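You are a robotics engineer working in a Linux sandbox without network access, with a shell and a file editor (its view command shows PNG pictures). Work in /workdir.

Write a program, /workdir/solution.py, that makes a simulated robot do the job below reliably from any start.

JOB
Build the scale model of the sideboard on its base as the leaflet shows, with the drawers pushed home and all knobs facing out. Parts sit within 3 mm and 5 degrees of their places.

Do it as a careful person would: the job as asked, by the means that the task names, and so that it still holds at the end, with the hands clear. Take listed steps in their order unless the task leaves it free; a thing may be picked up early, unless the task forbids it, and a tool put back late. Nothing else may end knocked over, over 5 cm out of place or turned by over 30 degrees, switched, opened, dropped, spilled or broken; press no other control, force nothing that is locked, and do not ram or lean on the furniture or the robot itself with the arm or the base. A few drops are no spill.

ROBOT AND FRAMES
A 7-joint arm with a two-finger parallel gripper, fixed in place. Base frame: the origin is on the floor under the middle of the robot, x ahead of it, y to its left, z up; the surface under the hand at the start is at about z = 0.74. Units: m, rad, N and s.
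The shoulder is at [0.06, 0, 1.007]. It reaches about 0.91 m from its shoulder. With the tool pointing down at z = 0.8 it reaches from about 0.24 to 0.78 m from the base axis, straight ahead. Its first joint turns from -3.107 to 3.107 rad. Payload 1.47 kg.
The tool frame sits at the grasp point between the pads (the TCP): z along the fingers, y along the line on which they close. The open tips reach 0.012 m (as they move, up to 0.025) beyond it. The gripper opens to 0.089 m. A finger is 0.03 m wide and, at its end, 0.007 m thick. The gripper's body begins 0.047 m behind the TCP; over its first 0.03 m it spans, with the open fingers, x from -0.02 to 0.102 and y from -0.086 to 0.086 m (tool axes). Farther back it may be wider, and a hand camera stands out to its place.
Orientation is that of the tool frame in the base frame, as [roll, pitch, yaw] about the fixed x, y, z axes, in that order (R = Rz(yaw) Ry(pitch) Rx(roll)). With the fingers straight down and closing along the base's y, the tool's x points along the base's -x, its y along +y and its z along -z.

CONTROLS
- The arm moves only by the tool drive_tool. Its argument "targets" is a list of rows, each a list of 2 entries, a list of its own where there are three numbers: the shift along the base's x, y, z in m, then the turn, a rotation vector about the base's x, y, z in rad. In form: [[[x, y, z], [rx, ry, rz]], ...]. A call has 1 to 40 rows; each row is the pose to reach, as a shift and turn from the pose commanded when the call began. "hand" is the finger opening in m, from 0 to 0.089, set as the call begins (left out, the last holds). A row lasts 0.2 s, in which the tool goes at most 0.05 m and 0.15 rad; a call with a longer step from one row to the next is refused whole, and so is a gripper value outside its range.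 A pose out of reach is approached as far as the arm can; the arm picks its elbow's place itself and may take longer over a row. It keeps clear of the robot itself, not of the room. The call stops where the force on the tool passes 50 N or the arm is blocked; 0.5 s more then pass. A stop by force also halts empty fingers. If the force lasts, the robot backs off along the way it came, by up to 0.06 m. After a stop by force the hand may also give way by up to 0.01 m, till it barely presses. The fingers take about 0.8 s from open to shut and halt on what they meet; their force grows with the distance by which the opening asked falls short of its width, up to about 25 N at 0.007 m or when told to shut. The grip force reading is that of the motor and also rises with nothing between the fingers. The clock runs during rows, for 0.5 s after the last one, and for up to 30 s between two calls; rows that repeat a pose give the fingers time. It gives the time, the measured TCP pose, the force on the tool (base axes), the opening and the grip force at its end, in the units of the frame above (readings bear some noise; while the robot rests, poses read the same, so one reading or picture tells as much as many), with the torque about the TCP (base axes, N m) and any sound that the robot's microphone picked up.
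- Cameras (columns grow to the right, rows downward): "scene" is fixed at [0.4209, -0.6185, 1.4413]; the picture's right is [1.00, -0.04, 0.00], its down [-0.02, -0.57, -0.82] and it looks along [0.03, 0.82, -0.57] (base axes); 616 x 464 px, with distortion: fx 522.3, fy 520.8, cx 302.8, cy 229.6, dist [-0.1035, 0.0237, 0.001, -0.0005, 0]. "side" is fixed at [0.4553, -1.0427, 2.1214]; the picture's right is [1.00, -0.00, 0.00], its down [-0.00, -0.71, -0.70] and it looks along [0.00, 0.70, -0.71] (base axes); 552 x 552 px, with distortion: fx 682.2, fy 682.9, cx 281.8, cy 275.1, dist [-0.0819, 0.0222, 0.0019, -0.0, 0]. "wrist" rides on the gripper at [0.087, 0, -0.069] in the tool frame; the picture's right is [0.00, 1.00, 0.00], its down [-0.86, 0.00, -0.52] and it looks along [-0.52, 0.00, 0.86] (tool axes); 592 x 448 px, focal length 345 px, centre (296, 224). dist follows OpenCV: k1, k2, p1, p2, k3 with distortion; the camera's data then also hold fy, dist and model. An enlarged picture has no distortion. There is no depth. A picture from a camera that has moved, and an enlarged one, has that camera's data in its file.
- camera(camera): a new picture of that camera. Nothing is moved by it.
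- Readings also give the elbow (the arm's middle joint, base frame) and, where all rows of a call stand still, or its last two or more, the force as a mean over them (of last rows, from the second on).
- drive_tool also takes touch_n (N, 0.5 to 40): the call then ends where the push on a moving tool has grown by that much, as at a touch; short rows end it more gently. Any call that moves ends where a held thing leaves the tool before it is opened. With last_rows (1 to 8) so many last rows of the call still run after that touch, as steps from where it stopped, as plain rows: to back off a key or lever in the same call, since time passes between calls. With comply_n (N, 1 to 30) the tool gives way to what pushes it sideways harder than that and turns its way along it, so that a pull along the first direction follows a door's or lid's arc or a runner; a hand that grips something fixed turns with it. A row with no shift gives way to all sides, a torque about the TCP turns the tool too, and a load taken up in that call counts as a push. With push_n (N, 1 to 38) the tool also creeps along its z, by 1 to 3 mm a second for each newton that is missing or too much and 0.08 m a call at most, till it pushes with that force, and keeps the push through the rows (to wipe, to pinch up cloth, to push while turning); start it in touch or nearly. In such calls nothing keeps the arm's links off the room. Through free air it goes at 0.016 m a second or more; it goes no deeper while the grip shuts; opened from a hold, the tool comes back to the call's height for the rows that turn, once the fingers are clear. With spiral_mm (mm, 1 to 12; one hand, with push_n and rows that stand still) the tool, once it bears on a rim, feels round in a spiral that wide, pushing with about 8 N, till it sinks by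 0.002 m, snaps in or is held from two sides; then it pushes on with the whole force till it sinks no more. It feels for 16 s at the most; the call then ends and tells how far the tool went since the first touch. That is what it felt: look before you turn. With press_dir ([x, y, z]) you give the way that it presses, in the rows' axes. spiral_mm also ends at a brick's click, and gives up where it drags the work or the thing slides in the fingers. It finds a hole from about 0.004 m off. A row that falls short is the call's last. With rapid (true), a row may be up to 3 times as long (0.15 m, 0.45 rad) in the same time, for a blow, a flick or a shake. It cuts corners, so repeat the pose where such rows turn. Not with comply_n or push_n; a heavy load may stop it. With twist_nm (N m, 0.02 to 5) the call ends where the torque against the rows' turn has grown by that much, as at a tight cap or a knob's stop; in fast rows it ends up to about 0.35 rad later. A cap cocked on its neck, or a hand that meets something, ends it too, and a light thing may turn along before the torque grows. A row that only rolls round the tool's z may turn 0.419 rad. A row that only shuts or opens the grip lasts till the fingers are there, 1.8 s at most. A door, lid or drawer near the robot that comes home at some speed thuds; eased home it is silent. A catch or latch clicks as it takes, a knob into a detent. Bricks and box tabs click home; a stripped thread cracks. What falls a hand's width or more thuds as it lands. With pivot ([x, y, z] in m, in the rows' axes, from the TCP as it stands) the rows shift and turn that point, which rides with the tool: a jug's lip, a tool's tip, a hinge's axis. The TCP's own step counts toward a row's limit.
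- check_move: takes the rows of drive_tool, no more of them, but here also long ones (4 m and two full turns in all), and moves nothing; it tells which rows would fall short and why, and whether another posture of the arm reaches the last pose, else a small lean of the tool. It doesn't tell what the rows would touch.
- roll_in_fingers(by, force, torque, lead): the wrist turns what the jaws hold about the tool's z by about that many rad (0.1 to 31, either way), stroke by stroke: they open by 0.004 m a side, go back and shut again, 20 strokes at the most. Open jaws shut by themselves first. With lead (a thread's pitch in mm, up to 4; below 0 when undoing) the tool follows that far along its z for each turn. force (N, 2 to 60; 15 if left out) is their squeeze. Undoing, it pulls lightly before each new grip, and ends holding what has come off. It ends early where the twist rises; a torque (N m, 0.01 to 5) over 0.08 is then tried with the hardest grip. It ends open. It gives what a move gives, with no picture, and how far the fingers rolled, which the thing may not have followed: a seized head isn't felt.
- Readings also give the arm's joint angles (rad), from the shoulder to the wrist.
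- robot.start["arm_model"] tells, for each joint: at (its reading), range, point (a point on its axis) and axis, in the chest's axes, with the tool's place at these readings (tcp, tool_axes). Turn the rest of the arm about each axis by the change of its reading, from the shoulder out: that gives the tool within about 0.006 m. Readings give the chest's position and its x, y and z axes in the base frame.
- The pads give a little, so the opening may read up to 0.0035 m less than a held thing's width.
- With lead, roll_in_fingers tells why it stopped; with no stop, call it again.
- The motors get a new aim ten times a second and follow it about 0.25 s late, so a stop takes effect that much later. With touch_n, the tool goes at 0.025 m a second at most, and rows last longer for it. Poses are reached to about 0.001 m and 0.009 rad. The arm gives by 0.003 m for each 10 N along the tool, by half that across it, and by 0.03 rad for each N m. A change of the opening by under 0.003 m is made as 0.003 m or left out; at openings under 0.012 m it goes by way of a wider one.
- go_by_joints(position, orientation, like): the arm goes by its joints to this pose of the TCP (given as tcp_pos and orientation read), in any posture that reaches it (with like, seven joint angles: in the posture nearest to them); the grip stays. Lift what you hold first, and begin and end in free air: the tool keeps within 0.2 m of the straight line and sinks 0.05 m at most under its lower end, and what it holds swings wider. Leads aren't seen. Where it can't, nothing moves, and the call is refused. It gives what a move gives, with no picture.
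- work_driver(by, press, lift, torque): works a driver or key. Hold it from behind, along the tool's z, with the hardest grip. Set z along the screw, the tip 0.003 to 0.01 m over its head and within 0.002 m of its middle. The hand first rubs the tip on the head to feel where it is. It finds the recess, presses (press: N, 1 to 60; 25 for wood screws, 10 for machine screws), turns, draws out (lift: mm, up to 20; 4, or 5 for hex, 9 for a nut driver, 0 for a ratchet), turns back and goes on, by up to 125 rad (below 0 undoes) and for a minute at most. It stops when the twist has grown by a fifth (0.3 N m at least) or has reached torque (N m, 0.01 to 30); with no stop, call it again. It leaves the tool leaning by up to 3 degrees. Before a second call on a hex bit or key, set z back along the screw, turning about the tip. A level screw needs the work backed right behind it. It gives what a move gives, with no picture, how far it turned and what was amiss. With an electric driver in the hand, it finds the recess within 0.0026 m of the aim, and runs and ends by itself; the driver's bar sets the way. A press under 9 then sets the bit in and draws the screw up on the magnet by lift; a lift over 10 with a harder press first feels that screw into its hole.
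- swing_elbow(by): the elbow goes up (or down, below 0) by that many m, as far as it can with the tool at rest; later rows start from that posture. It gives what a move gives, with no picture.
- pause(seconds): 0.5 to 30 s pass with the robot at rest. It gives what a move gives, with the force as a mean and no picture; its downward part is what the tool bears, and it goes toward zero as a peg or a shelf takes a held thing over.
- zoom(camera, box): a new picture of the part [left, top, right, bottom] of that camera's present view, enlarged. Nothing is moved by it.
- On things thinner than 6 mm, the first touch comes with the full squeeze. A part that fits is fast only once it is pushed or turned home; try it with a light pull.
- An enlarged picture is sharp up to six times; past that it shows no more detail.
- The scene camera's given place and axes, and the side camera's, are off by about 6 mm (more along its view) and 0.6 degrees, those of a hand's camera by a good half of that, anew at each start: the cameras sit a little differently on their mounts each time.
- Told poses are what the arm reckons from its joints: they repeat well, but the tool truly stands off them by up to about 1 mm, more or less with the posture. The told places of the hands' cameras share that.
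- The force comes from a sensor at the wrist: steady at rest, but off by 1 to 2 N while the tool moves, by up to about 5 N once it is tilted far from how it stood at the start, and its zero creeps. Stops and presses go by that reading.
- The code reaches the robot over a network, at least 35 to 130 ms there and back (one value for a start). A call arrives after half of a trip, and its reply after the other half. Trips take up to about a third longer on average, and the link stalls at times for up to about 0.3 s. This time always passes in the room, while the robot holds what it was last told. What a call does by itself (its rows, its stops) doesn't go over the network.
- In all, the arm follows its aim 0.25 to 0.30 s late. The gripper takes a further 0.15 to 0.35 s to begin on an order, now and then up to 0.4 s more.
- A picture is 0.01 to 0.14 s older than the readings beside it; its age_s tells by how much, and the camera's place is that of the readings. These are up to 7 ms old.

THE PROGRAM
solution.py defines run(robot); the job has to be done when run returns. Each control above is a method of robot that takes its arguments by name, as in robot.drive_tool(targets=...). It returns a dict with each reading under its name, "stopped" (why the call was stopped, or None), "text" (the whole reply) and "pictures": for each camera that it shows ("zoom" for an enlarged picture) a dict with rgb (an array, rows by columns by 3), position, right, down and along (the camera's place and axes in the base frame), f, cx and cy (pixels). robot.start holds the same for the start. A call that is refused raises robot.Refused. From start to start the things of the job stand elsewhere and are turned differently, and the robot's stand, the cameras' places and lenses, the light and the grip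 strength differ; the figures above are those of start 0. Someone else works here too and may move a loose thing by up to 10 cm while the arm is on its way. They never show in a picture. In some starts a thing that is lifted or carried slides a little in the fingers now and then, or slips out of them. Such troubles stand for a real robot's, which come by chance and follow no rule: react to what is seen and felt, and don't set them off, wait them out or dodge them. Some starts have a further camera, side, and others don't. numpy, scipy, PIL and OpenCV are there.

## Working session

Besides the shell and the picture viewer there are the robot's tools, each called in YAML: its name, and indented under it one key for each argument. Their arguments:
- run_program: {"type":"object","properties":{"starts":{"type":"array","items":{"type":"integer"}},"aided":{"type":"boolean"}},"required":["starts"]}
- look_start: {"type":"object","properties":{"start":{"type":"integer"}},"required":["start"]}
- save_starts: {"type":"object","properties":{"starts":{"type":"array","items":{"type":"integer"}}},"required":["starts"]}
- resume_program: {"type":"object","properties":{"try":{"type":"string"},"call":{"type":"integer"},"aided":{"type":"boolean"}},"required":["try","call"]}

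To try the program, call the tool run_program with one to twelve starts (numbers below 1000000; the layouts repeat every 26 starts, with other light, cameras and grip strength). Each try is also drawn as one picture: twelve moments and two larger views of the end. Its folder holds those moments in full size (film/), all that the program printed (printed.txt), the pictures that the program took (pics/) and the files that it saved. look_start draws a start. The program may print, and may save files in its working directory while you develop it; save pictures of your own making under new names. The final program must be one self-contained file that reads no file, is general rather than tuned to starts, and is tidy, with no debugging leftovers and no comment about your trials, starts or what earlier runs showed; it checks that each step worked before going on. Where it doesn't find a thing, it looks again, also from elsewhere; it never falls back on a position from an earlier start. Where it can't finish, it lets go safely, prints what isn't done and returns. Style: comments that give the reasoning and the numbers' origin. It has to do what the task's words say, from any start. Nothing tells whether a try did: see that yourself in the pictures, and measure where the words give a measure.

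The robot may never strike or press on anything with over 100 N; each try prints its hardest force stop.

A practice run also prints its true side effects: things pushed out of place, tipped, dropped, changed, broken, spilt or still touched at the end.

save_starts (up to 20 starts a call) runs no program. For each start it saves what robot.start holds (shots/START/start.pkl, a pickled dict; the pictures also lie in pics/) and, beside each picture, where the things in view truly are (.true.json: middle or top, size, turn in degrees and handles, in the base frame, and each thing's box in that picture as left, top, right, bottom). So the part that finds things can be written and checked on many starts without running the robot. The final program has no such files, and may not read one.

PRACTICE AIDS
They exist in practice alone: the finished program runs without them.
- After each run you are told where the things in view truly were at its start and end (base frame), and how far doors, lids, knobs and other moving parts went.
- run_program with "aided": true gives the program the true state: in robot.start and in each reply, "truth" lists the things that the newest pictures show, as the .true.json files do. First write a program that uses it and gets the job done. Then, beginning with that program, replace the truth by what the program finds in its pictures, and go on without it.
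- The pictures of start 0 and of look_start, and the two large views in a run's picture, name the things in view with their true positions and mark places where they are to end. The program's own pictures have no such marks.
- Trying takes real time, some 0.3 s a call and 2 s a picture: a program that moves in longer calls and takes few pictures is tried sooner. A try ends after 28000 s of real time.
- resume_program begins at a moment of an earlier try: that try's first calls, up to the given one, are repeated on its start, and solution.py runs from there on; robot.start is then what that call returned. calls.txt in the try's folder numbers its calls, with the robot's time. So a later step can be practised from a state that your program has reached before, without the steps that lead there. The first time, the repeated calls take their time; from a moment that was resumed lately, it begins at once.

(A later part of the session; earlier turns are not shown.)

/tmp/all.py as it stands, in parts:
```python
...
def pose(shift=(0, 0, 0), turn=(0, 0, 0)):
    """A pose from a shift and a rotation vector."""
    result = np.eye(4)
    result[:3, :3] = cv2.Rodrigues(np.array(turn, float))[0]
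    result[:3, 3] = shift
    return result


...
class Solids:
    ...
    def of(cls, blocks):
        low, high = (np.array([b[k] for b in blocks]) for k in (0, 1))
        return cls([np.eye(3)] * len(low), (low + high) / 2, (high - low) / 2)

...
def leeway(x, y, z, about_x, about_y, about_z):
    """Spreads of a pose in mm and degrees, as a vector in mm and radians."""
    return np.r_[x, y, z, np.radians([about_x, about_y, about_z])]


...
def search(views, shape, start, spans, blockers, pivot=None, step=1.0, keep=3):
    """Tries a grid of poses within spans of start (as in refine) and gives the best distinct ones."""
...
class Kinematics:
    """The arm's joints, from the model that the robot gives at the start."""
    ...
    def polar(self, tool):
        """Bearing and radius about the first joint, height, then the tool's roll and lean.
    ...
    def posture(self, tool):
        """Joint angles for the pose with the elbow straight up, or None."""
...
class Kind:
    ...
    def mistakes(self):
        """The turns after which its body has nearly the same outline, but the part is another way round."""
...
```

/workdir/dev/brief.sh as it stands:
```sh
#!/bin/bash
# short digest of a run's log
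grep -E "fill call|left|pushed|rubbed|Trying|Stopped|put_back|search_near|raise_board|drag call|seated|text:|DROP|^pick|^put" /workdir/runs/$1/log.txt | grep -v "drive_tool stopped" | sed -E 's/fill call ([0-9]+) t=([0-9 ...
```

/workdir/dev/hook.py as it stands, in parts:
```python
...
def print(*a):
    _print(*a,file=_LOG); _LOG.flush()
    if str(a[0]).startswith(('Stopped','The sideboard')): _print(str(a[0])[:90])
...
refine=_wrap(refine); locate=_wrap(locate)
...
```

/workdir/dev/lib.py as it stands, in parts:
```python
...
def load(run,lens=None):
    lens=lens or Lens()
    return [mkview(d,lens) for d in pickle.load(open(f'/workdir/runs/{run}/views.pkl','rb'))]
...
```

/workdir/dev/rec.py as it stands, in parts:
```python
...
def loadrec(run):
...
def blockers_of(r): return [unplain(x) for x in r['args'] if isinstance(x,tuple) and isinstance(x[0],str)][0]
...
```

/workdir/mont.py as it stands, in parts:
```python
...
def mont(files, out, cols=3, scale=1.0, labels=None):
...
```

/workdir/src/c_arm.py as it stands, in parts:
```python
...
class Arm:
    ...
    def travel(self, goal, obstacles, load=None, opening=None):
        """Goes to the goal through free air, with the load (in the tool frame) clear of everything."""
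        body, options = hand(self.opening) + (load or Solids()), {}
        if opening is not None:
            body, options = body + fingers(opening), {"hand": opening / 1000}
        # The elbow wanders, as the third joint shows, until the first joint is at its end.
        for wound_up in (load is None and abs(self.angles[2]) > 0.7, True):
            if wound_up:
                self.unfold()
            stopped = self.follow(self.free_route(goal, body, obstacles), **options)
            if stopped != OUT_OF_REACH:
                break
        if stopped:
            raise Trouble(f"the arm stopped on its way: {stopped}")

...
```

```bash
cd /workdir && grep -n "" runs/028_start56/log.txt | sed -n 18,52p | cut -c1-230; cat dev/rec.py | sed -n 1,60p
```

```text
18:      call 60 t=153 text: heard: thud
19:Trying again: dropped.
20:find_again call 62 t=155 cpu=54: end at (200.1 370.1 800.1 | 3.3 -1.2 139.9) spot [439. 319. 929.]
21:    #11 recognise refine END pics [37, 38, 39] score 0.24 shown 273 d=(-0.4 0.3 -0.0 | 0.4 -0.2 -0.5)
22:  recognised [(0.24, 273, [200.0, 370.0, 800.0]), (0.86, 1855, [468.0, 283.0, 777.0]), (0.76, 1864, [468.0, 283.0, 777.0]), (0.63, 1216, [467.0, 281.0, 776.0])]
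23:  search_near pics [30, 31, 32, 33, 34, 35, 36, 37, 38, 39] True (468.3 282.8 777.0 | 101.4 -41.4 101.1) cpu=102
24:    #12 come_over locate END pics [40] score 0.82 shown 189 d=(0.0 -0.2 0.1 | 0.1 0.1 0.0)
25:pick call 81 t=215 cpu=102: end at (468.5 282.9 777.1 | 101.4 -41.3 101.3) tilt 90 cost 3.50 w 80 d 8 tool [ 32. 503. 795. -76.  29.   7.]
26:      call 84 t=221 drive_tool stopped: stopped in row 12: the force on the tool changed by as much as was asked; the commanded pose now lies on the row's line, as far along as the tool got F=[0.3, 0.7, -0.2] w=85.2
27:put call 87 t=227 cpu=102: (174.0 0.0 45.0 | -0.0 -0.0 180.0) w=80.1 q=[0.1 0.5 0.3 1.9 0.4 1.  0.9]
28:    #13 look_round refine guide pics [41] score 0.01 shown 18 d=(0.0 -0.0 -0.0 | -0.0 0.0 0.0)
29:    #14 look_round refine guide pics [42] score 0.11 shown 79 d=(-0.0 0.2 -0.0 | 0.0 0.0 0.0)
30:    #15 look_round refine guide pics [43] score 0.00 shown 0 d=(-0.0 0.0 0.0 | -0.0 -0.0 -0.0)
31:    #16 look_in_hand refine END pics [41, 42, 43] score 0.14 shown 326 d=(1.3 0.1 -0.1 | 0.1 -0.8 0.0)
32:    #17 look_in_hand locate END pics [41, 42, 43] score 0.15 shown 307 d=(7.1 -0.3 -6.2 | 0.1 -0.2 -0.2)
33:    #18 look_in_hand locate END pics [41, 42, 43] score 0.19 shown 317 d=(5.0 -0.7 19.3 | -0.7 -16.5 -0.5)
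34:Trying again: the end does not sit in the hand as it should.
35:put_back call 93 t=236 cpu=103: 
36:put call 93 t=236 cpu=103: (-68.6 -5.0 4.8 | -127.0 -0.8 -126.9) w=80.1 q=[ 0.7  0.4 -0.2  2.  -1.3  1.   2.2]
37:    #19 look_round refine guide pics [44] score 0.02 shown 51 d=(0.0 0.1 -0.0 | 0.0 -0.0 -0.0)
38:    #20 look_round refine guide pics [45] score 0.14 shown 45 d=(-0.0 0.2 -0.0 | -0.0 -0.0 0.0)
39:    #21 look_round refine guide pics [46] score 0.24 shown 74 d=(-0.0 -0.8 -0.9 | 0.0 0.0 0.0)
40:    #22 look_in_hand refine END pics [44, 45, 46] score 0.06 shown 432 d=(0.6 -0.1 0.2 | 0.1 0.1 -0.0)
41:    #23 look_in_hand locate END pics [44, 45, 46] score 0.18 shown 389 d=(9.7 0.3 12.5 | 0.0 -14.2 -0.5)
42:    #24 look_in_hand locate END pics [44, 45, 46] score 0.23 shown 380 d=(12.0 0.5 13.0 | 0.1 -16.8 -0.7)
43:find_again call 102 t=254 cpu=105: end at (467.9 283.4 768.1 | 101.4 -41.1 101.6) spot [468. 283. 768.]
44:    #25 recognise refine END pics [54, 55, 56] score 0.26 shown 1395 d=(-0.2 0.5 -0.4 | 0.1 -0.2 -0.8)
45:  recognised [(0.26, 1395, [467.0, 283.0, 768.0]), (0.51, 1210, [418.0, 333.0, 774.0]), (0.51, 1210, [418.0, 333.0, 774.0]), (0.44, 1294, [411.0, 333.0, 773.0])]
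46:  search_near pics [47, 48, 49, 50, 51, 52, 53, 54, 55, 56] False (467.9 283.4 768.1 | 101.4 -41.1 101.6) cpu=153
47:unfold call 120 t=312 cpu=154: q=[ 0.9 -0.1  0.9  1.6  0.1  1.1 -0.1]
48:unfold call 140 t=335 cpu=154: q=[ 0.1 -0.1 -0.7  1.6 -0.1  1.1  0.1]
49:    #26 recognise refine END pics [67, 68, 69] score 0.33 shown 611 d=(0.9 0.1 -0.9 | 0.2 0.4 -0.6)
50:  recognised [(0.33, 612, [467.0, 284.0, 769.0]), (0.3, 441, [469.0, 283.0, 774.0]), (0.3, 441, [469.0, 283.0, 774.0]), (0.21, 413, [972.0, -241.0, 780.0])]
51:unfold call 156 t=373 cpu=168: q=[-0.   0.4  0.8  1.5 -0.3  1.3  0.2]
52:    #27 recognise refine END pics [77, 78, 79] score 0.29 shown 1176 d=(-0.3 0.5 -0.3 | -0.0 -0.3 -1.0)
from dev.lib import *
def loadrec(run):
    R=pickle.load(open(f'/workdir/runs/{run}/rec.pkl','rb'))
    lenses=[Lens() for l in R['lenses']]
    for l,o in zip(lenses,R['lenses']): l.offset=o
    class L:
        def __getitem__(s,i):
            d=R['views'][i]; t=d['told']
            v=View(dict(rgb=cv2.imdecode(d['png'],1),f=d['f'],cx=d['c'][0],cy=d['c'][1],right=t[:3,0],down=t[:3,1],along=t[:3,2],position=t[:3,3]/1000),lenses[d['lens']],unplain(d['robot'])); v.number=i
            return v
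        def __len__(s): return len(R['views'])
        def of(s,r):
            vs=[s[i] for i in r['views']]
            for v,t in zip(vs,r['tolds']): v.told=t
            return vs
    return L(),R['rec'],R
def unplain(x):
    if isinstance(x,tuple) and x and isinstance(x[0],str):
        if x[0]=='Solids': return Solids(*x[1:])
        s=Shape.__new__(Shape); s.solids=unplain(x[1]); s.points,s.tangents,s.normals,s.chamfers,s.weights=[a.astype(float) for a in x[2:]]
        return s
    return x
def shape_of(r):
    if r['shape']=='guide': return unplain(r['guide'])
    g=globals()[r['shape']]
    return g if isinstance(g,Shape) else g.shape
def blockers_of(r): return [unplain(x) for x in r['args'] if isinstance(x,tuple) and isinstance(x[0],str)][0]
if __name__=='__main__':
    run=sys.argv[1]; V,rec,R=loadrec(run)
    ims=[]
    for a in sys.argv[2:]:
        if a[0]=='r':
            r=rec[int(a[1:])]
            ims+=[draw(v,[Thing(shape_of(r),r['frame'])],1,blockers_of(r)) for v in V.of(r)[-3:]]
        else: ims.append(V[int(a)].image.astype(np.uint8))
    ims=[cv2.resize(i,(592,448)) for i in ims]
    mont(ims,'v/a.png',min(3,len(ims)) if len(ims)!=4 else 2,1.0 if len(ims)<=6 else 0.8)
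```

```bash
cd /workdir && dev/py -m dev.rec 028_start56 r12 41 42 43 50 55; grep -n "call 8[2-9]\|call 9[0-3]" runs/028_start56/calls.txt | head; dev/py - <<'EOF'
import pickle,numpy as np
R=pickle.load(open('runs/028_start56/rec.pkl','rb'))
for n,name,k,rep in R['calls'][81:92]:
    print(n,name,{a:(len(b) if a=='targets' else b) for a,b in k.items()},np.round(rep['tcp_pos'],4),rep['contact_force'],rep['gripper_width'],rep['grip_force'])
EOF
```

```text
82 drive_tool {'targets': 2} [0.4872 0.2632 0.8085] [-0.8, -0.1, 0.1] 0.0888 0.0
83 drive_tool {'targets': 1, 'hand': 0.085} [0.4872 0.2632 0.8087] [-0.9, 0.0, 0.1] 0.0849 0.0
84 drive_tool {'targets': 13, 'touch_n': 3.0} [0.4881 0.2636 0.791 ] [0.3, 0.7, -0.2] 0.0852 0.2
85 drive_tool {'targets': 6, 'push_n': 12.0, 'press_dir': [0, 0, -1], 'hand': 0.0852} [0.4884 0.2643 0.7745] [1.2, 1.7, 2.7] 0.0855 2.4
86 drive_tool {'targets': 6, 'push_n': 12.0, 'press_dir': [0, 0, -1], 'hand': 0.068} [0.4914 0.2653 0.7761] [2.4, 3.0, 12.8] 0.0801 28.0
87 drive_tool {'targets': 5} [0.483  0.2609 0.8077] [-0.5, -0.3, -2.8] 0.0801 27.7
88 drive_tool {'targets': 18} [0.6303 0.1273 0.8782] [1.3, -0.2, 1.2] 0.0801 28.4Traceback (most recent call last):
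  File "<stdin>", line 4, in <module>
KeyError: 'tcp_pos'
```

View /workdir/v/a.png

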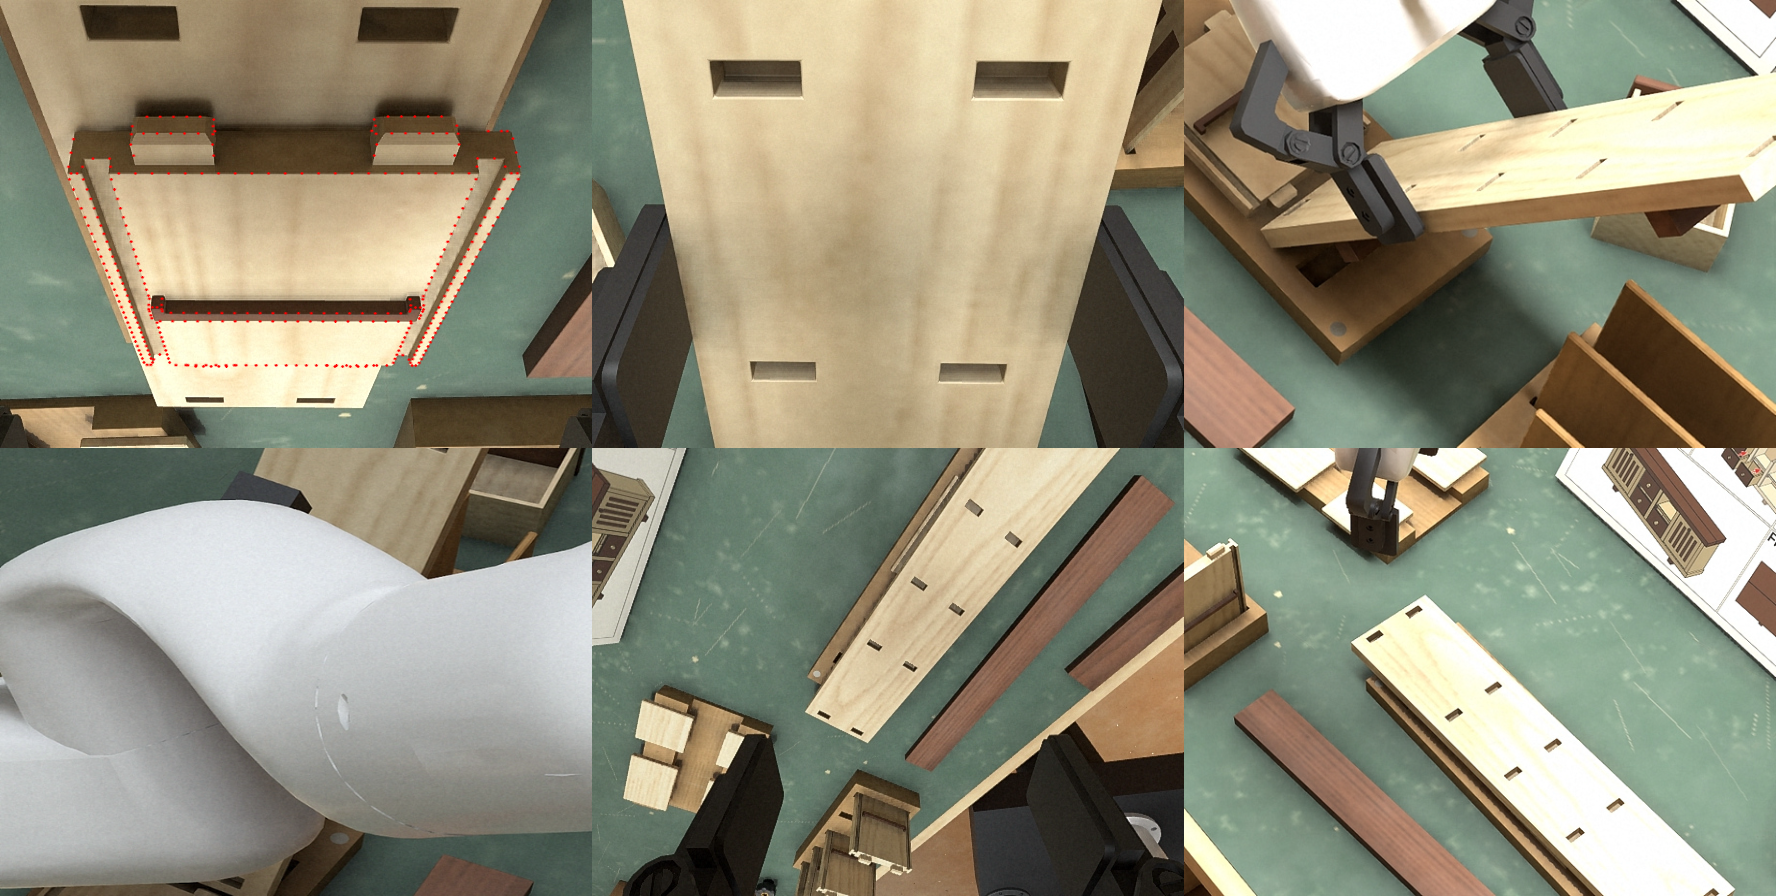

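```bash
cd /workdir && short() { sed -E 's/; left [0-9.-]+ push \[[^]]*\]//g; s/ call [0-9]+ t=[0-9]+ text: heard: thud;//g; s/ text: out of reach, approached as far as the arm can: row [0-9]+ \(row [0-9]+://g; s/ \(1 is at the shoulder\)[^)]*\)//g; s/ at its end//g;s/TRY: dropped.;//g'; }; dev/brief.sh 028_start62 9000 | short | grep "^\[385" | cut -c380-2500; for s in 52 63 60; do echo "== $s"; dev/brief.sh 028_start$s 9000 | short | cut -c1-1700; done
```

```text
-3.5; call 618 t=1166 joint 7; call 619 t=1167 the arm is stretched; short by 0.031 m and 0.0 rad); found@241 True 117.9 706.0 761.3 ;pick@630 tilt 180 cost 0.00 w 56 d 10;put; left 10.1; left 9.5; left 9.9; left 10.1; left 10.1; left 9.1;TRY: the wide shelf does not go in.;put_back@705 ;put; left 0.2; found@282 True 118.4 706.2 761.2 ;pick@740 tilt 180 cost 0.00 w 56 d 10;put; left 9.6; left 9.9; left 9.7; left 9.7; left 10.0; left 10.1;TRY: the wide shelf does not go in.;put_back@817 ;put; left -3.5; call 845 t=1541 the arm is stretched; short by 0.004 m and 0.052 rad); call 846 t=1542 the arm is stretched; short by 0.03 m and 0.0 rad); found@320 True 118.5 706.6 761.5 ;pick@853 tilt 0 cost 0.00 w 56 d 10;put; left 9.8; left 9.9; left 9.7; left 9.7; left 10.0; left 9.9;TRY: the wide shelf does not go in.;put_back@933 ;put; left 0.3; found@364 True 118.3 706.8 761.2 
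== 52
;[55] end:;pick@57 tilt 3 cost 0.00 w 10 d 22;DROP end 5 24; found@30 True 178.4 507.8 760.1 ;pick@83 tilt 3 cost 0.00 w 10 d 22;DROP end 7 33; found@41 True 54.8 561.5 763.4 ;TRY: no end can be taken so that it goes in its place.; found@51 True 54.7 561.4 763.4 ;TRY: no end can be taken so that it goes in its place.; found@61 True 54.7 561.3 763.4 
[146] end:;TRY: no end can be taken so that it goes in its place.; found@71 True 172.6 497.8 758.9 ;TRY: no end can be taken so that it goes in its place.; found@81 True 172.7 497.8 758.8 
[184] end:;TRY: no end can be taken so that it goes in its place.; found@91 True 172.7 497.7 758.8 ;TRY: no end can be taken so that it goes in its place.; found@101 True 172.6 497.7 758.8 ;Stopped: no end can be taken so that it goes in its place. Not in place: end, end, divider, divider, divider, wide shelf, wide shelf, narrow shelf, narrow shelf, wide backboard, wide backboard, narrow backboard, narrow backboard, drawer, drawer, drawer, door, door, top plank, top plank.;
== 63
;[52] end:;pick@56 tilt 3 cost 0.00 w 10 d 22;DROP end 10 25; found@30 True 513.4 -33.5 777.3 ;pick@83 tilt 90 cost 3.50 w 80 d 8;put; left 0.0;seat 0.1 0.87/176 proud 0.1
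[105] end:;pick@109 tilt 3 cost 0.00 w 10 d 22;DROP end 11 16; found@51 False 350.1 314.6 800.1 ; found@74 False 350.2 314.6 800.2 ; found@97 True 484.0 131.1 771.9 ;pick@225 tilt 94 cost 3.50 w 80 d 8;put; left 0.1;seat 0.3 0.90/394 proud -0.1
[245] divider:;pick@247 tilt 0 cost 0.00 w 10 d 22;DROP divider 9 22; call 253 t=566 text: heard: thud, thud; found@118 True 386.1 -60.5 760.0 ;pick@273 tilt 103 cost 2.40 w 80 d 8;put; left 0.3;TRY: the divider is not where it was.; found@136 True 654.2 101.2 749.0 ;pick@314 tilt 95 cost 4.25 w 80 d 8;put; left -0.1;seat 0.3 0.91/246 proud -0.0
[335] divider:;pick@337 tilt 0 cost 0.00 w 10 d 22;DROP divider 6 22; found@157 True 466.7 141.4 757.4 ;pick@363 tilt 0 cost 0.00 w 10 d 22;put; left 0.1;seat 0.2 0.88/501 proud 0.1
[383] divider:;TRY: no divider can be taken so that it goes in its place.; found@177 True 466.6 141.5 757.4 ;TRY: no divider can be taken so that it goes in its place.; found@187 True 466.6 141.5 757.4 
[420] divider:;TRY: no divider can be taken so that it goes in its place.; found@197 True 466.6 141.5 757.4 ;TRY: no divider can be taken so that it goes in its place.; found@207 True 466.6 141.5 757.3 ;Stopped: no divider can be taken so that it goes in its place. Not in place: divider, wide shelf, wide shelf, narrow shelf, narrow shelf, wide backboard, wide backboard, narrow backboard, narrow backboard, drawer, drawer, drawer, door, door, top plank, top plank.;
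== 60
;[56] end:;pick@58 tilt 3 cost 0.00 w 10 d 22;DROP end 10 24; found@30 True 431.7 297.4 777.0 ;pick@85 tilt 90 cost 3.50 w 80 d 8;put;TRY: the part slipped out of the fingers.; found@41 True 436.8 290.8 777.0 ;pick@113 tilt 90 cost 3.50 w 80 d 8;put; left 0.4;seat 0.1 0.92/457 proud 0.4
[135] end:;pick@139 tilt 3 cost 0.00 w 10 d 22;DROP end 11 17; found@62 True 403.4 352.7 780.9 ;pick@166 tilt 85 cost 3.50 w 80 d 8;put; left 0.1;seat 0.3 0.80/448 proud -0.2
[187] divider:;pick@189 tilt 0 cost 0.00 w 10 d 22;DROP divider 9 26; found@83 True 299.9 406.5 761.8 ;pick@217 tilt 69 cost 2.00 w 80 d 8;put; left -0.3;TRY: the divider is not where it was.; found@101 True 58.1 569.4 749.0 ;pick@257 tilt 95 cost 3.50 w 80 d 8;put; left -0.0;seat 0.1 0.93/560 proud -0.0
[278] divider:;pick@282 tilt 0 cost 0.00 w 10 d 22;DROP divider 6 22; found@122 True 315.5 433.7 749.0 ;pick@308 tilt 0 cost 0.00 w 10 d 22;put; left -0.1;seat 0.1 0.89/472 proud 0.1
[328] divider:;drag@330 divider by [-45. -0. 0.] turn 0;pick@338 tilt 94 cost 4.25 w 80 d 8;put; left 0.3;pick@360 tilt 94 cost 3.50 w 80 d 8;put; left -1.6;pick@378 tilt 0 cost 0.00 w 10 d 22;put; left -0.2;seat 0.1 0.91/465 proud 0.1
[398] wide shelf:;pick@400 tilt 0 cost 0.00 w 56 d 10;DROP wide shelf 2 16; found@170 True 216.8 553.3 760.8 ;pick@427 tilt 0 cost 0.00 w 56 d 10;put; left 8.6; left 9.4; left 9.6; left 8.7; left 9.0; left 9.5;TRY: the wide shelf does not go in.;put_back@517 ;put; left 1.1; found@214 True 216.7 553.5 760.8 ;pick@549 tilt 0 cost 0.00 w 56 d 10;put; left 7.7; left 9.5; left 9.2; left 8.4; left 9.3; left 8.2;TRY: the wide shelf does not go in.;put_back@637 ;put; left 0.3; found@258 True 215.3 554.1 760.8 ;pick@669 tilt 0 cost 0.00 w 56 d 10;put; left 8.3; left 9.5; left 10.0; left 9.1; left 9.6; left 8.6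;TRY: the wide shelf does not go in.;put_back@752 ;put; left 0.1; found@299 True 215.9 554.4 760.9 ;pick@784 tilt 0 cost 0.00 w 56 d 10;put; left 9.9; left 9.4; left 9.0; left 8.1; left 10.0; left 9.6;TRY: the wide shelf does not go in.;put_back@859 ;put; left -3.5; found@340 True 216.1 555.6 760.8 ;pick@891 tilt 0 cost 0.00 w 56 d 10;put; left 9.1; left 9.3; left 8.6; left 9.2; left 8.3; left 8.4;TRY: the wide shelf does not go in.;put_back@989 ;put; left 0.1; found@381 True 216.4 556.4 760.8 
[1018] wide shelf:;pick@1021 tilt 0 cost 0.00 w 56 d 10;put; left 0.1;seat 0.4 0.89/53 proud 0.6
[1041] narrow shelf:;pick@1045 tilt 1 cost 1.00 w 56 d 5;DROP narrow shelf 5 16; found@403 False 323.6 529.7 760.6 ; found@426 False 323.7 529.6 760.7 ; found@449 False 323.8 529.4 760.9 ; found@472 False 323.8 529.5 760.9 
[1206] narrow shelf:;pick@1210 tilt 0 cost 0.00 w 56 d 10;put; left 0.2;seat 0.3 0.95/41 proud 0.4;seat 0.1 0.94/113 proud -0.1
[1235] wide shelf:;pick@1238 tilt 0 cost 0.00 w 56 d 10;put; left 9.6; left 9.7; left 9.5; left 8.6; left 9.4; left 8.8;TRY: the wide shelf does not go in.;put_back@1328 ;put; left 0.6; found@529 True 243.2 645.3 760.7 ;pick@1361 tilt 0 cost 0.00 w 56 d 10;put; left 9.2; left 7.8; left 9.4; left 9.1; left 6.4; left 9.7;TRY: the wide shelf does not go in.;put_back@1451 ;put; left 0.7; found@573 True 242.4 646.0 760.8 ;pick@1483 tilt 0 cost 0.00 w 56 d 10;put; left 9.9; left 8.9; left 10.4; left 10.0; left 9.3; left 8.1;TRY: the wide shelf does not go in.;put_back@1576 ;put; left 0.8; found@617 True 241.0 646.9 760.8 ;pick@1607 tilt 180 cost 0.00 w 56 d 10;put; left 9.8; left 9.7; left 9.6; left 8.7; left 11.9; left 8.9;TRY: the wide shelf does not go in.;put_back@1693 ;put; left -0.1; found@658 True 241.1 646.9 760.7 ;pick@1727 tilt 0 cost 0.00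 w 56 d 10;put; left 9.9; left 7.9; left 9.4; left 9.0; left 9.6; left 9.2;TRY: the wide shelf does not go in.;put_back@1805 ;put; left -3.5; found@699 True 241.0 647.0 760.8 ;Stopped: the wide shelf does not go in. Not in place: wide shelf, narrow shelf, wide backboard, wide backboard, narrow backboard, narrow backboard, drawer, drawer, drawer, door, door, top plank, top plank.;
```

```bash
cd /workdir && cat > /tmp/t.py <<'EOF'
from dev.rec import *
ims=[]
for run,ns in (('028_start52',(102,104,106)),('028_start63',(208,210,212))):
    V,rec,R=loadrec(run)
    ims+=[V[n].image.astype(np.uint8) for n in ns]
mont([cv2.resize(i,(592,448)) for i in ims],'v/a.png',3,1.0)
EOF
dev/py /tmp/t.py; cat dev/mapdrop.py | head -30
```

```text
from dev.map import *
from dev.dropview import drops
ims=[]
for a in sys.argv[1:]:
    run,k=a.split(':'); R=pickle.load(open(f'runs/{run}/rec.pkl','rb')); d=drops(run)[int(k)]; b=bench_from(d['state'],R)
    loose=[p for p in b.parts if not p.seated and abs(p.frame[2,2])<0.95]
    im,px=bmap(b,loose,0.6,a); ims.append(im[:520])
mont(ims,'v/a.png',2,1.0)
```

View /workdir/v/a.png

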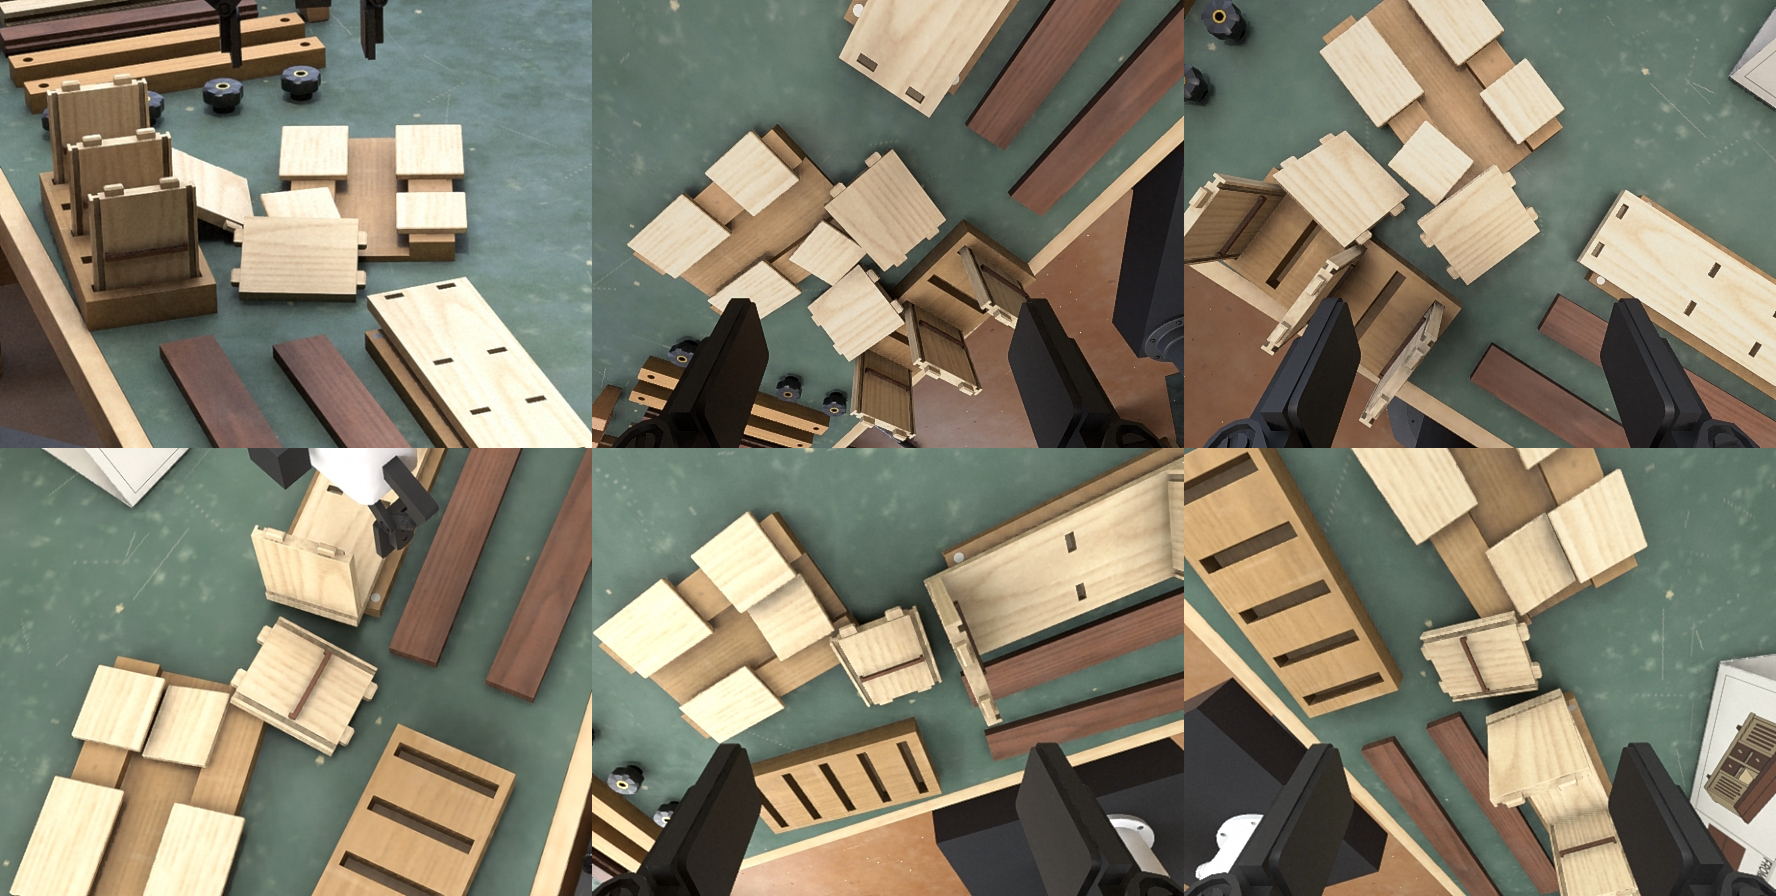

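```bash
cd /workdir && cat > dev/t_way.py <<'EOF'
# evidence of look-alike turns in recorded in-hand / seat fits
from dev.rec import *
for run in sys.argv[1:]:
    V,rec,R=loadrec(run)
    for i,r in enumerate(rec):
        if r['caller'] in ('look_in_hand','look_at_seat','come_over') and r['shape'] in ('END','DIVIDER','DOOR') and r['fn']=='locate':
            kind=globals()[r['shape']]; vs=V.of(r); bl=blockers_of(r)
            turns=[t for t in kind.mistakes() if np.allclose(np.abs(t[:3,:3]),np.eye(3))]
            fits=[refine(vs,kind.shape,r['frame']@t,leeway(.5,.5,.5,.5,.5,.5),bl,reaches=(1,0.6)) for t in turns]
            e=np.array([f.evidence for f in fits])
            print(run[-2:],i,r['caller'][-4:],r['shape'][:3],len(vs),'%.2f'%fits[0].score,round(e[0]),(e[1:]-e[0]).round().astype(int), '<<<' if e[1:].max()>e[0] else '')
EOF
dev/py -m dev.t_way 028_start62 028_start60 028_start63 > /tmp/way.txt; grep -c . /tmp/way.txt; grep "<<<" /tmp/way.txt; echo; grep -v "<<<" /tmp/way.txt | awk 'NR%4==0'; dev/py -m dev.t_way 027_start54 027_start55 027_start58 | awk '{print $3,$4,$6,$7,$8,$9,$10,$11,$12,$13,$14}' | sort | awk 'NR%3==0 || /<<</' | tr '\n' ';'
```

```text
95
62 10 over END 1 0.88 39 [-10 -11   9] <<<
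62 25 over END 1 0.82 46 [-8 -8 19] <<<
62 27 over END 1 0.79 47 [-20 -20   5] <<<
62 32 hand END 3 0.88 155 [-105 -107    8] <<<
62 37 hand END 3 0.87 150 [-102 -106    6] <<<
62 41 seat END 3 0.89 135 [-104 -106   11] <<<
62 42 over END 1 0.88 39 [ -7 -12  11] <<<
62 44 over END 1 0.93 48 [-57 -56   0] <<<
62 59 over DIV 1 0.83 37 [25] <<<
62 63 over DIV 1 0.78 30 [21] <<<
62 68 hand DIV 3 0.81 119 [38] <<<
62 73 hand DIV 3 0.79 111 [43] <<<
62 77 seat DIV 3 0.81 130 [45] <<<
62 78 over DIV 1 0.83 38 [10] <<<
62 83 hand DIV 3 0.78 105 [44] <<<
62 88 hand DIV 3 0.80 109 [47] <<<
62 92 seat DIV 3 0.81 127 [45] <<<
62 93 over DIV 1 0.82 36 [18] <<<
62 98 hand DIV 3 0.79 111 [47] <<<
62 103 hand DIV 3 0.82 115 [41] <<<
62 107 seat DIV 3 0.81 128 [44] <<<
60 10 over END 1 0.88 39 [-11 -15  14] <<<
60 13 over END 1 0.78 43 [-21 -21  10] <<<
60 16 over END 1 0.80 46 [-21 -21   8] <<<
60 21 hand END 3 0.85 139 [-110 -112   16] <<<
60 26 hand END 3 0.89 157 [-114 -114   13] <<<
60 30 seat END 3 0.89 152 [-115 -117   14] <<<
60 31 over END 1 0.95 49 [-20 -21   3] <<<
60 33 over END 1 0.93 39 [-53 -51   0] <<<
60 48 over DIV 1 0.86 42 [15] <<<
60 52 over DIV 1 0.80 38 [20] <<<
60 57 hand DIV 3 0.79 117 [61] <<<
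60 62 hand DIV 3 0.81 128 [57] <<<
60 63 over DIV 1 0.47 -15 [7] <<<
60 64 over DIV 1 0.54 -2 [3] <<<
60 68 over DIV 1 0.83 53 [20] <<<
60 73 hand DIV 3 0.87 196 [45] <<<
60 78 hand DIV 3 0.86 191 [45] <<<
60 82 seat DIV 3 0.85 168 [43] <<<
60 83 over DIV 1 0.83 38 [18] <<<
60 89 over DIV 1 0.86 42 [20] <<<
60 94 hand DIV 3 0.85 131 [34] <<<
60 99 hand DIV 3 0.85 131 [33] <<<
60 103 seat DIV 3 0.82 127 [32] <<<
60 104 over DIV 1 0.81 41 [21] <<<
60 105 over DIV 1 0.47 -13 [25] <<<
60 106 over DIV 1 0.50 -8 [22] <<<
60 107 over DIV 1 0.85 52 [20] <<<
60 108 over DIV 1 0.85 46 [23] <<<
60 113 hand DIV 3 0.78 40 [20] <<<
60 118 hand DIV 3 0.76 37 [20] <<<
60 119 over DIV 1 0.52 -5 [12] <<<
60 120 over DIV 1 0.86 53 [20] <<<
60 121 over DIV 1 0.86 53 [20] <<<
60 126 hand DIV 3 0.83 170 [61] <<<
60 131 hand DIV 3 0.84 175 [72] <<<
60 132 over DIV 1 0.78 31 [19] <<<
60 137 hand DIV 3 0.83 126 [46] <<<
60 142 hand DIV 3 0.82 118 [45] <<<
60 146 seat DIV 3 0.83 131 [37] <<<
63 10 over END 1 0.90 41 [-11 -16  10] <<<
63 12 over END 1 0.79 46 [-19 -19   2] <<<
63 13 over END 1 0.79 47 [-20 -20   1] <<<
63 14 over END 1 0.78 45 [-19 -19   3] <<<
63 19 hand END 3 0.68 28 [17 17 12] <<<
63 24 hand END 3 0.79 50 [-1 -1  9] <<<
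63 28 seat END 3 0.82 47 [-18 -18   8] <<<
63 29 over END 1 0.88 39 [-11 -14   9] <<<
63 42 over END 1 0.76 40 [-10 -10  20] <<<
63 47 hand END 3 0.88 153 [-118 -121   10] <<<
63 52 hand END 3 0.87 148 [-112 -116    9] <<<
63 56 seat END 3 0.85 118 [-101 -105   22] <<<
63 57 over DIV 1 0.81 35 [27] <<<
63 61 over DIV 1 0.83 58 [22] <<<
63 66 hand DIV 3 0.71 73 [41] <<<
63 71 hand DIV 3 0.81 118 [33] <<<
63 72 over DIV 1 0.42 -27 [7] <<<
63 73 over DIV 1 0.45 -21 [12] <<<
63 76 over DIV 1 0.83 48 [16] <<<
63 81 hand DIV 3 0.83 61 [20] <<<
63 86 hand DIV 3 0.78 50 [28] <<<
63 90 seat DIV 3 0.81 62 [25] <<<
63 91 over DIV 1 0.83 37 [16] <<<
63 97 over DIV 1 0.77 30 [24] <<<
63 102 hand DIV 3 0.80 116 [35] <<<
63 107 hand DIV 3 0.81 121 [29] <<<
63 111 seat DIV 3 0.82 131 [36] <<<

60 38 hand END 3 0.94 209 [-115 -115  -44] 
63 74 over DIV 1 0.64 17 [-1] 
hand DIV 0.71 75 [35] <<<     ;hand DIV 0.78 102 [44] <<<     ;hand DIV 0.78 97 [46] <<<     ;hand DIV 0.79 107 [39] <<<     ;hand DIV 0.79 112 [40] <<<     ;hand DIV 0.80 116 [40] <<<     ;hand DIV 0.80 116 [43] <<<     ;hand DIV 0.81 120 [37] <<<     ;hand DIV 0.82 124 [43] <<<     ;hand DIV 0.82 125 [36] <<<     ;hand DIV 0.82 127 [35] <<<     ;hand DIV 0.83 119 [30] <<<     ;hand DIV 0.83 130 [30] <<<     ;hand DIV 0.84 119 [31] <<<     ;hand DIV 0.84 136 [28] <<<     ;hand DIV 0.85 124 [29] <<<     ;hand DIV 0.85 141 [26] <<<     ;hand DIV 0.86 130 [32] <<<     ;hand DOO 0.89 104 [-15 3 -1] <<<   ;hand DOO 0.90 107 [-15 3 0] <<<   ;hand DOO 0.91 115 [-14 3 5] <<<   ;hand DOO 0.91 118 [-18 1 10] <<<   ;hand DOO 0.91 132 [-16 4 4] <<<   ;hand DOO 0.93 130 [-16 2 8] <<<   ;hand DOO 0.93 133 [-7 1 6] <<<   ;hand DOO 0.95 158 [-18 0 5] <<<   ;hand DOO 0.95 161 [-17 -1 9] <<<   ;hand DOO 0.96 162 [-12 -3 9] <<<   ;hand DOO 0.96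 165 [-14 -3 5] <<<   ;hand END 0.79 106 [-19 -19 42] <<<   ;hand END 0.79 110 [-16 -18 49] <<<   ;hand END 0.79 112 [-21 -22 44] <<<   ;hand END 0.80 112 [-29 -30 37] <<<   ;hand END 0.83 105 [-52 -53 25] <<<   ;hand END 0.84 111 [-52 -57 25] <<<   ;hand END 0.86 117 [-68 -71 21] <<<   ;hand END 0.87 123 [-74 -74 23] <<<   ;hand END 0.90 99 [ -94 -100 5] <<<  ;hand END 0.91 105 [-105 -110 4] <<<   ;hand END 0.92 104 [ -96 -103 6] <<<  ;hand END 0.94 114 [-104 -109 4] <<<   ;over DIV 0.80 33 [25] <<<     ;over DIV 0.80 36 [24] <<<     ;over DIV 0.82 36 [20] <<<     ;over DIV 0.82 39 [18] <<<     ;over DIV 0.82 40 [20] <<<     ;over DIV 0.83 38 [23] <<<     ;over DIV 0.84 38 [22] <<<     ;over DIV 0.85 40 [23] <<<     ;over DIV 0.86 42 [20] <<<     ;over DOO 0.93 40 [ 0 -5 0] <<<  ;over DOO 0.93 45 [ 0 -3 0] <<<  ;over DOO 0.94 31 [ 0 -10 0]   ;over DOO 1.00 46 [ 0 -6 -2]   ;over END 0.87 37 [-5 -9 12] <<<   ;over END 0.89 40 [-10 -14 10] <<<   ;over END 0.89 40 [-12 -15 12] <<<   ;over END 0.90 41 [-13 -17 8] <<<   ;over END 0.91 43 [-11 -15 9] <<<   ;over END 0.94 53 [-24 -20 -2]    ;seat DIV 0.79 118 [32] <<<     ;seat DIV 0.79 120 [52] <<<     ;seat DIV 0.81 122 [35] <<<     ;seat DIV 0.81 122 [45] <<<     ;seat DIV 0.81 122 [46] <<<     ;seat DIV 0.81 130 [42] <<<     ;seat DIV 0.82 145 [57] <<<     ;seat DIV 0.83 141 [56] <<<     ;seat DIV 0.83 144 [43] <<<     ;seat DOO 0.94 150 [-13 -10 0] <<<   ;seat DOO 0.95 139 [-13 -16 -2]    ;seat DOO 0.97 166 [-14 -11 -3]    ;seat END 0.80 131 [-25 -28 54] <<<   ;seat END 0.81 123 [-34 -38 39] <<<   ;seat END 0.84 114 [-64 -71 30] <<<   ;seat END 0.85 87 [ -99 -102 15] <<<  ;seat END 0.88 133 [-80 -85 22] <<<   ;seat END 0.95 124 [-110 -116 8] <<<   ;
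```

```bash
cd /workdir && sed -i 's/^            fits=\[refine/            turns=sorted((kind.nearest(t,np.eye(4)) for t in turns),key=lambda t:(-np.trace(t),*np.diag(t)))\n&/' dev/t_way.py && dev/py -m dev.t_way 028_start62 028_start60 028_start63 > /tmp/way.txt; grep "<<<" /tmp/way.txt; echo; dev/py -m dev.t_way 027_start54 027_start55 027_start58 >> /tmp/way.txt; python3 - <<'EOF'
import re,collections
d=collections.defaultdict(list)
for l in open('/tmp/way.txt'):
    p=l.split(); e=[int(x) for x in re.search(r'\[(.*)\]',l).group(1).split()]
    if float(p[5])>0.6: d[p[2],p[3]].append(max(e))
for k,v in d.items(): print(k,sorted(v)[::-1][:22])
EOF
```

```text
62 49 hand END 3 0.82 148 [-67 -67  40] <<<
62 54 hand END 3 0.76 116 [-53 -54  53] <<<
62 58 seat END 3 0.83 132 [-68 -68  36] <<<
60 38 hand END 3 0.85 165 [-72 -71  44] <<<
60 43 hand END 3 0.86 167 [-72 -70  50] <<<
60 47 seat END 3 0.80 114 [-72 -72  43] <<<
60 65 over DIV 1 0.58 5 [8] <<<
63 19 hand END 3 0.74 40 [  6   6 -12] <<<
63 74 over DIV 1 0.63 16 [1] <<<

('over', 'END') [2, 0, 0, -1, -2, -3, -3, -5, -8, -8, -9, -9, -9, -10, -10, -10, -11, -12, -12, -14, -19, -20]
('hand', 'END') [53, 50, 44, 40, 6, -4, -4, -5, -6, -6, -8, -9, -9, -10, -13, -16, -21, -23, -25, -25, -37, -42]
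('seat', 'END') [43, 36, -8, -8, -11, -14, -15, -22, -22, -30, -39, -54]
('over', 'DIV') [1, -10, -15, -16, -16, -18, -18, -18, -19, -20, -20, -20, -20, -20, -20, -20, -20, -20, -21, -21, -22, -22]
('hand', 'DIV') [-20, -20, -20, -26, -28, -28, -29, -29, -30, -30, -31, -32, -33, -33, -34, -35, -35, -35, -36, -37, -38, -39]
('seat', 'DIV') [-25, -32, -32, -35, -36, -37, -42, -43, -43, -44, -45, -45, -45, -46, -52, -56, -57]
('over', 'DOO') [4, 4, 2, 0, 0, 0]
('hand', 'DOO') [4, 4, 3, 0, -2, -5, -5, -5, -6, -9, -9, -9]
('seat', 'DOO') [8, 6, 5, 3, 2, 0]
```

```bash
cd /workdir && cat > /tmp/t.py <<'EOF'
from dev.t_plan2 import *
np.set_printoptions(precision=2,suppress=True,linewidth=200)
run='028_start62'
R=pickle.load(open(f'runs/{run}/rec.pkl','rb')); J=Kinematics(R['start'])
print(J.limits.T)
for n,name,k,rep in R['calls'][173:191]:
    if 'tcp_pos' in rep:
        T=pose(1000*np.array(rep['tcp_pos']),Rotation.from_euler('xyz',rep['orientation']).as_rotvec())
        print(n,name,len(k.get('targets',[])),J.polar(T).round(),np.array(rep['joint angles']),J.posture(T))
EOF
dev/py /tmp/t.py; grep -n "unfold\|^put call\|^pick call" runs/028_start62/log.txt | sed -n '5,10p;/107[0-9]/p' | cut -c1-200
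```

```text
[[-3.05 -2.02 -3.05 -0.05 -3.05 -1.66 -3.05]
 [ 3.05  2.06  3.05  3.16  3.05  3.11  3.05]]
174 drive_tool 34 [ 65. 358. 818.   4.   3. -45.] [ 0.17 -0.41  1.17  2.86  2.62  0.41 -2.31] None
176 drive_tool 2 [ 65. 357. 788.   4.   3. -45.] [-0.14 -0.36  1.45  2.85  2.79  0.49 -2.5 ] [ 1.06  0.4   0.    3.06 -0.1  -1.11 -0.05]
177 drive_tool 1 [ 65. 357. 788.   4.   3. -45.] [-0.14 -0.36  1.45  2.85  2.79  0.49 -2.5 ] [ 1.06  0.4   0.    3.06 -0.1  -1.11 -0.05]
178 drive_tool 13 [ 65. 358. 772.   4.   3. -45.] [-0.33 -0.41  1.67  2.85  2.81  0.57 -2.47] [ 1.06  0.51  0.    3.02 -0.1  -1.19 -0.06]
179 drive_tool 6 [ 65. 357. 772.   4.   3. -45.] [-0.33 -0.41  1.66  2.85  2.81  0.56 -2.47] [ 1.06  0.5   0.    3.03 -0.1  -1.17 -0.07]
180 drive_tool 6 [ 65. 358. 773.   4.   2. -45.] [-0.32 -0.41  1.66  2.85  2.81  0.56 -2.47] [ 1.07  0.5   0.    3.03 -0.09 -1.17 -0.06]
181 drive_tool 4 [ 65. 357. 792.   4.   3. -45.] [-0.1  -0.39  1.42  2.85  2.71  0.49 -2.4 ] [ 1.03  0.35  0.    3.07 -0.14 -1.06 -0.05]
182 drive_tool 25 [ 44. 487. 899.  68. -27. -22.] [ 0.19  0.85  1.27  1.94  1.65 -1.42 -3.06] [ 0.93  0.01  0.    2.35 -0.92  0.68 -0.31]
183 drive_tool 8 [ 44. 485. 909.  67. -28. -22.] [ 0.13  1.08  1.47  1.94  1.49 -1.65 -3.06] [ 0.93 -0.01  0.    2.35 -0.91  0.69 -0.33]
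184 drive_tool 10 [ 44. 485. 908.  67. -28. -22.] [ 0.13  1.    1.42  1.94  1.54 -1.58 -3.06] [ 0.93 -0.01  0.    2.35 -0.91  0.69 -0.32]
186 drive_tool 13 [ 44. 484. 916.  67. -28. -22.] [ 0.14  0.94  1.39  1.93  1.59 -1.55 -3.06] [ 0.94 -0.03  0.    2.35 -0.9   0.71 -0.34]
187 drive_tool 1 [ 44. 484. 917.  67. -28. -22.] [ 0.14  0.94  1.4   1.93  1.59 -1.55 -3.06] [ 0.94 -0.03  0.    2.35 -0.9   0.71 -0.34]
188 drive_tool 2 [ 44. 477. 929.  67. -28. -22.] [ 0.12  0.97  1.46  1.95  1.58 -1.61 -3.06] [ 0.95 -0.07  0.    2.36 -0.87  0.74 -0.36]
189 drive_tool 4 [ 45. 456. 963.  66. -28. -22.] [ 0.08  0.92  1.55  1.98  1.64 -1.65 -3.06] [ 0.99 -0.19  0.    2.39 -0.8   0.82 -0.42]
190 drive_tool 6 [ 45. 456. 963.  66. -28. -22.] [ 0.08  0.92  1.55  1.98  1.64 -1.65 -3.06] [ 0.99 -0.19  0.    2.39 -0.8   0.82 -0.42]
191 go_by_joints 0 [  45.  520. 1200.    0.    0.   -0.] [ 0.77  0.32  0.03  0.95 -0.01  1.88  0.01] [ 0.78  0.32  0.    0.95  0.    1.88 -0.  ]
17:pick call 57 t=158 cpu=57: end at (89.2 502.2 800.5 | 2.9 -1.7 118.8) tilt 3 cost 0.00 w 10 d 22 tool [ 87. 501. 848. -58.   2.  -2.]
25:unfold call 103 t=248 cpu=106: q=[-0.1 -0.1 -0.8  1.6 -0.1  1.1  0.1]
28:unfold call 114 t=277 cpu=116: q=[ 0.3 -0.1  1.1  2.1  0.1  1.1  2.2]
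38:unfold call 167 t=395 cpu=178: q=[ 0.9  0.2  0.8  1.9 -0.1  1.2 -1.3]
48:pick call 175 t=444 cpu=223: end at (224.2 350.6 755.9 | 53.2 -78.3 53.2) tilt 90 cost 4.25 w 80 d 8 tool [ 65. 357. 775.   4.   3. -45.]
50:put call 181 t=456 cpu=223: (174.0 -0.0 45.0 | -0.0 0.0 180.0) w=80.0 q=[-0.1 -0.4  1.4  2.9  2.7  0.5 -2.4]
787:pick call 1073 t=1959 cpu=574: wide shelf at (320.7 621.2 743.9 | -0.9 0.6 69.5) tilt 1 cost 1.40 w 56 d 5 tool [ 67. 672. 766.   2.  -1.   9.]
789:put call 1079 t=1971 cpu=574: (-123.0 0.0 45.0 | -0.0 -0.0 0.0) w=56.0 q=[ 1.2  1.2 -0.1  0.8  0.1  1.4 -0.1]
```

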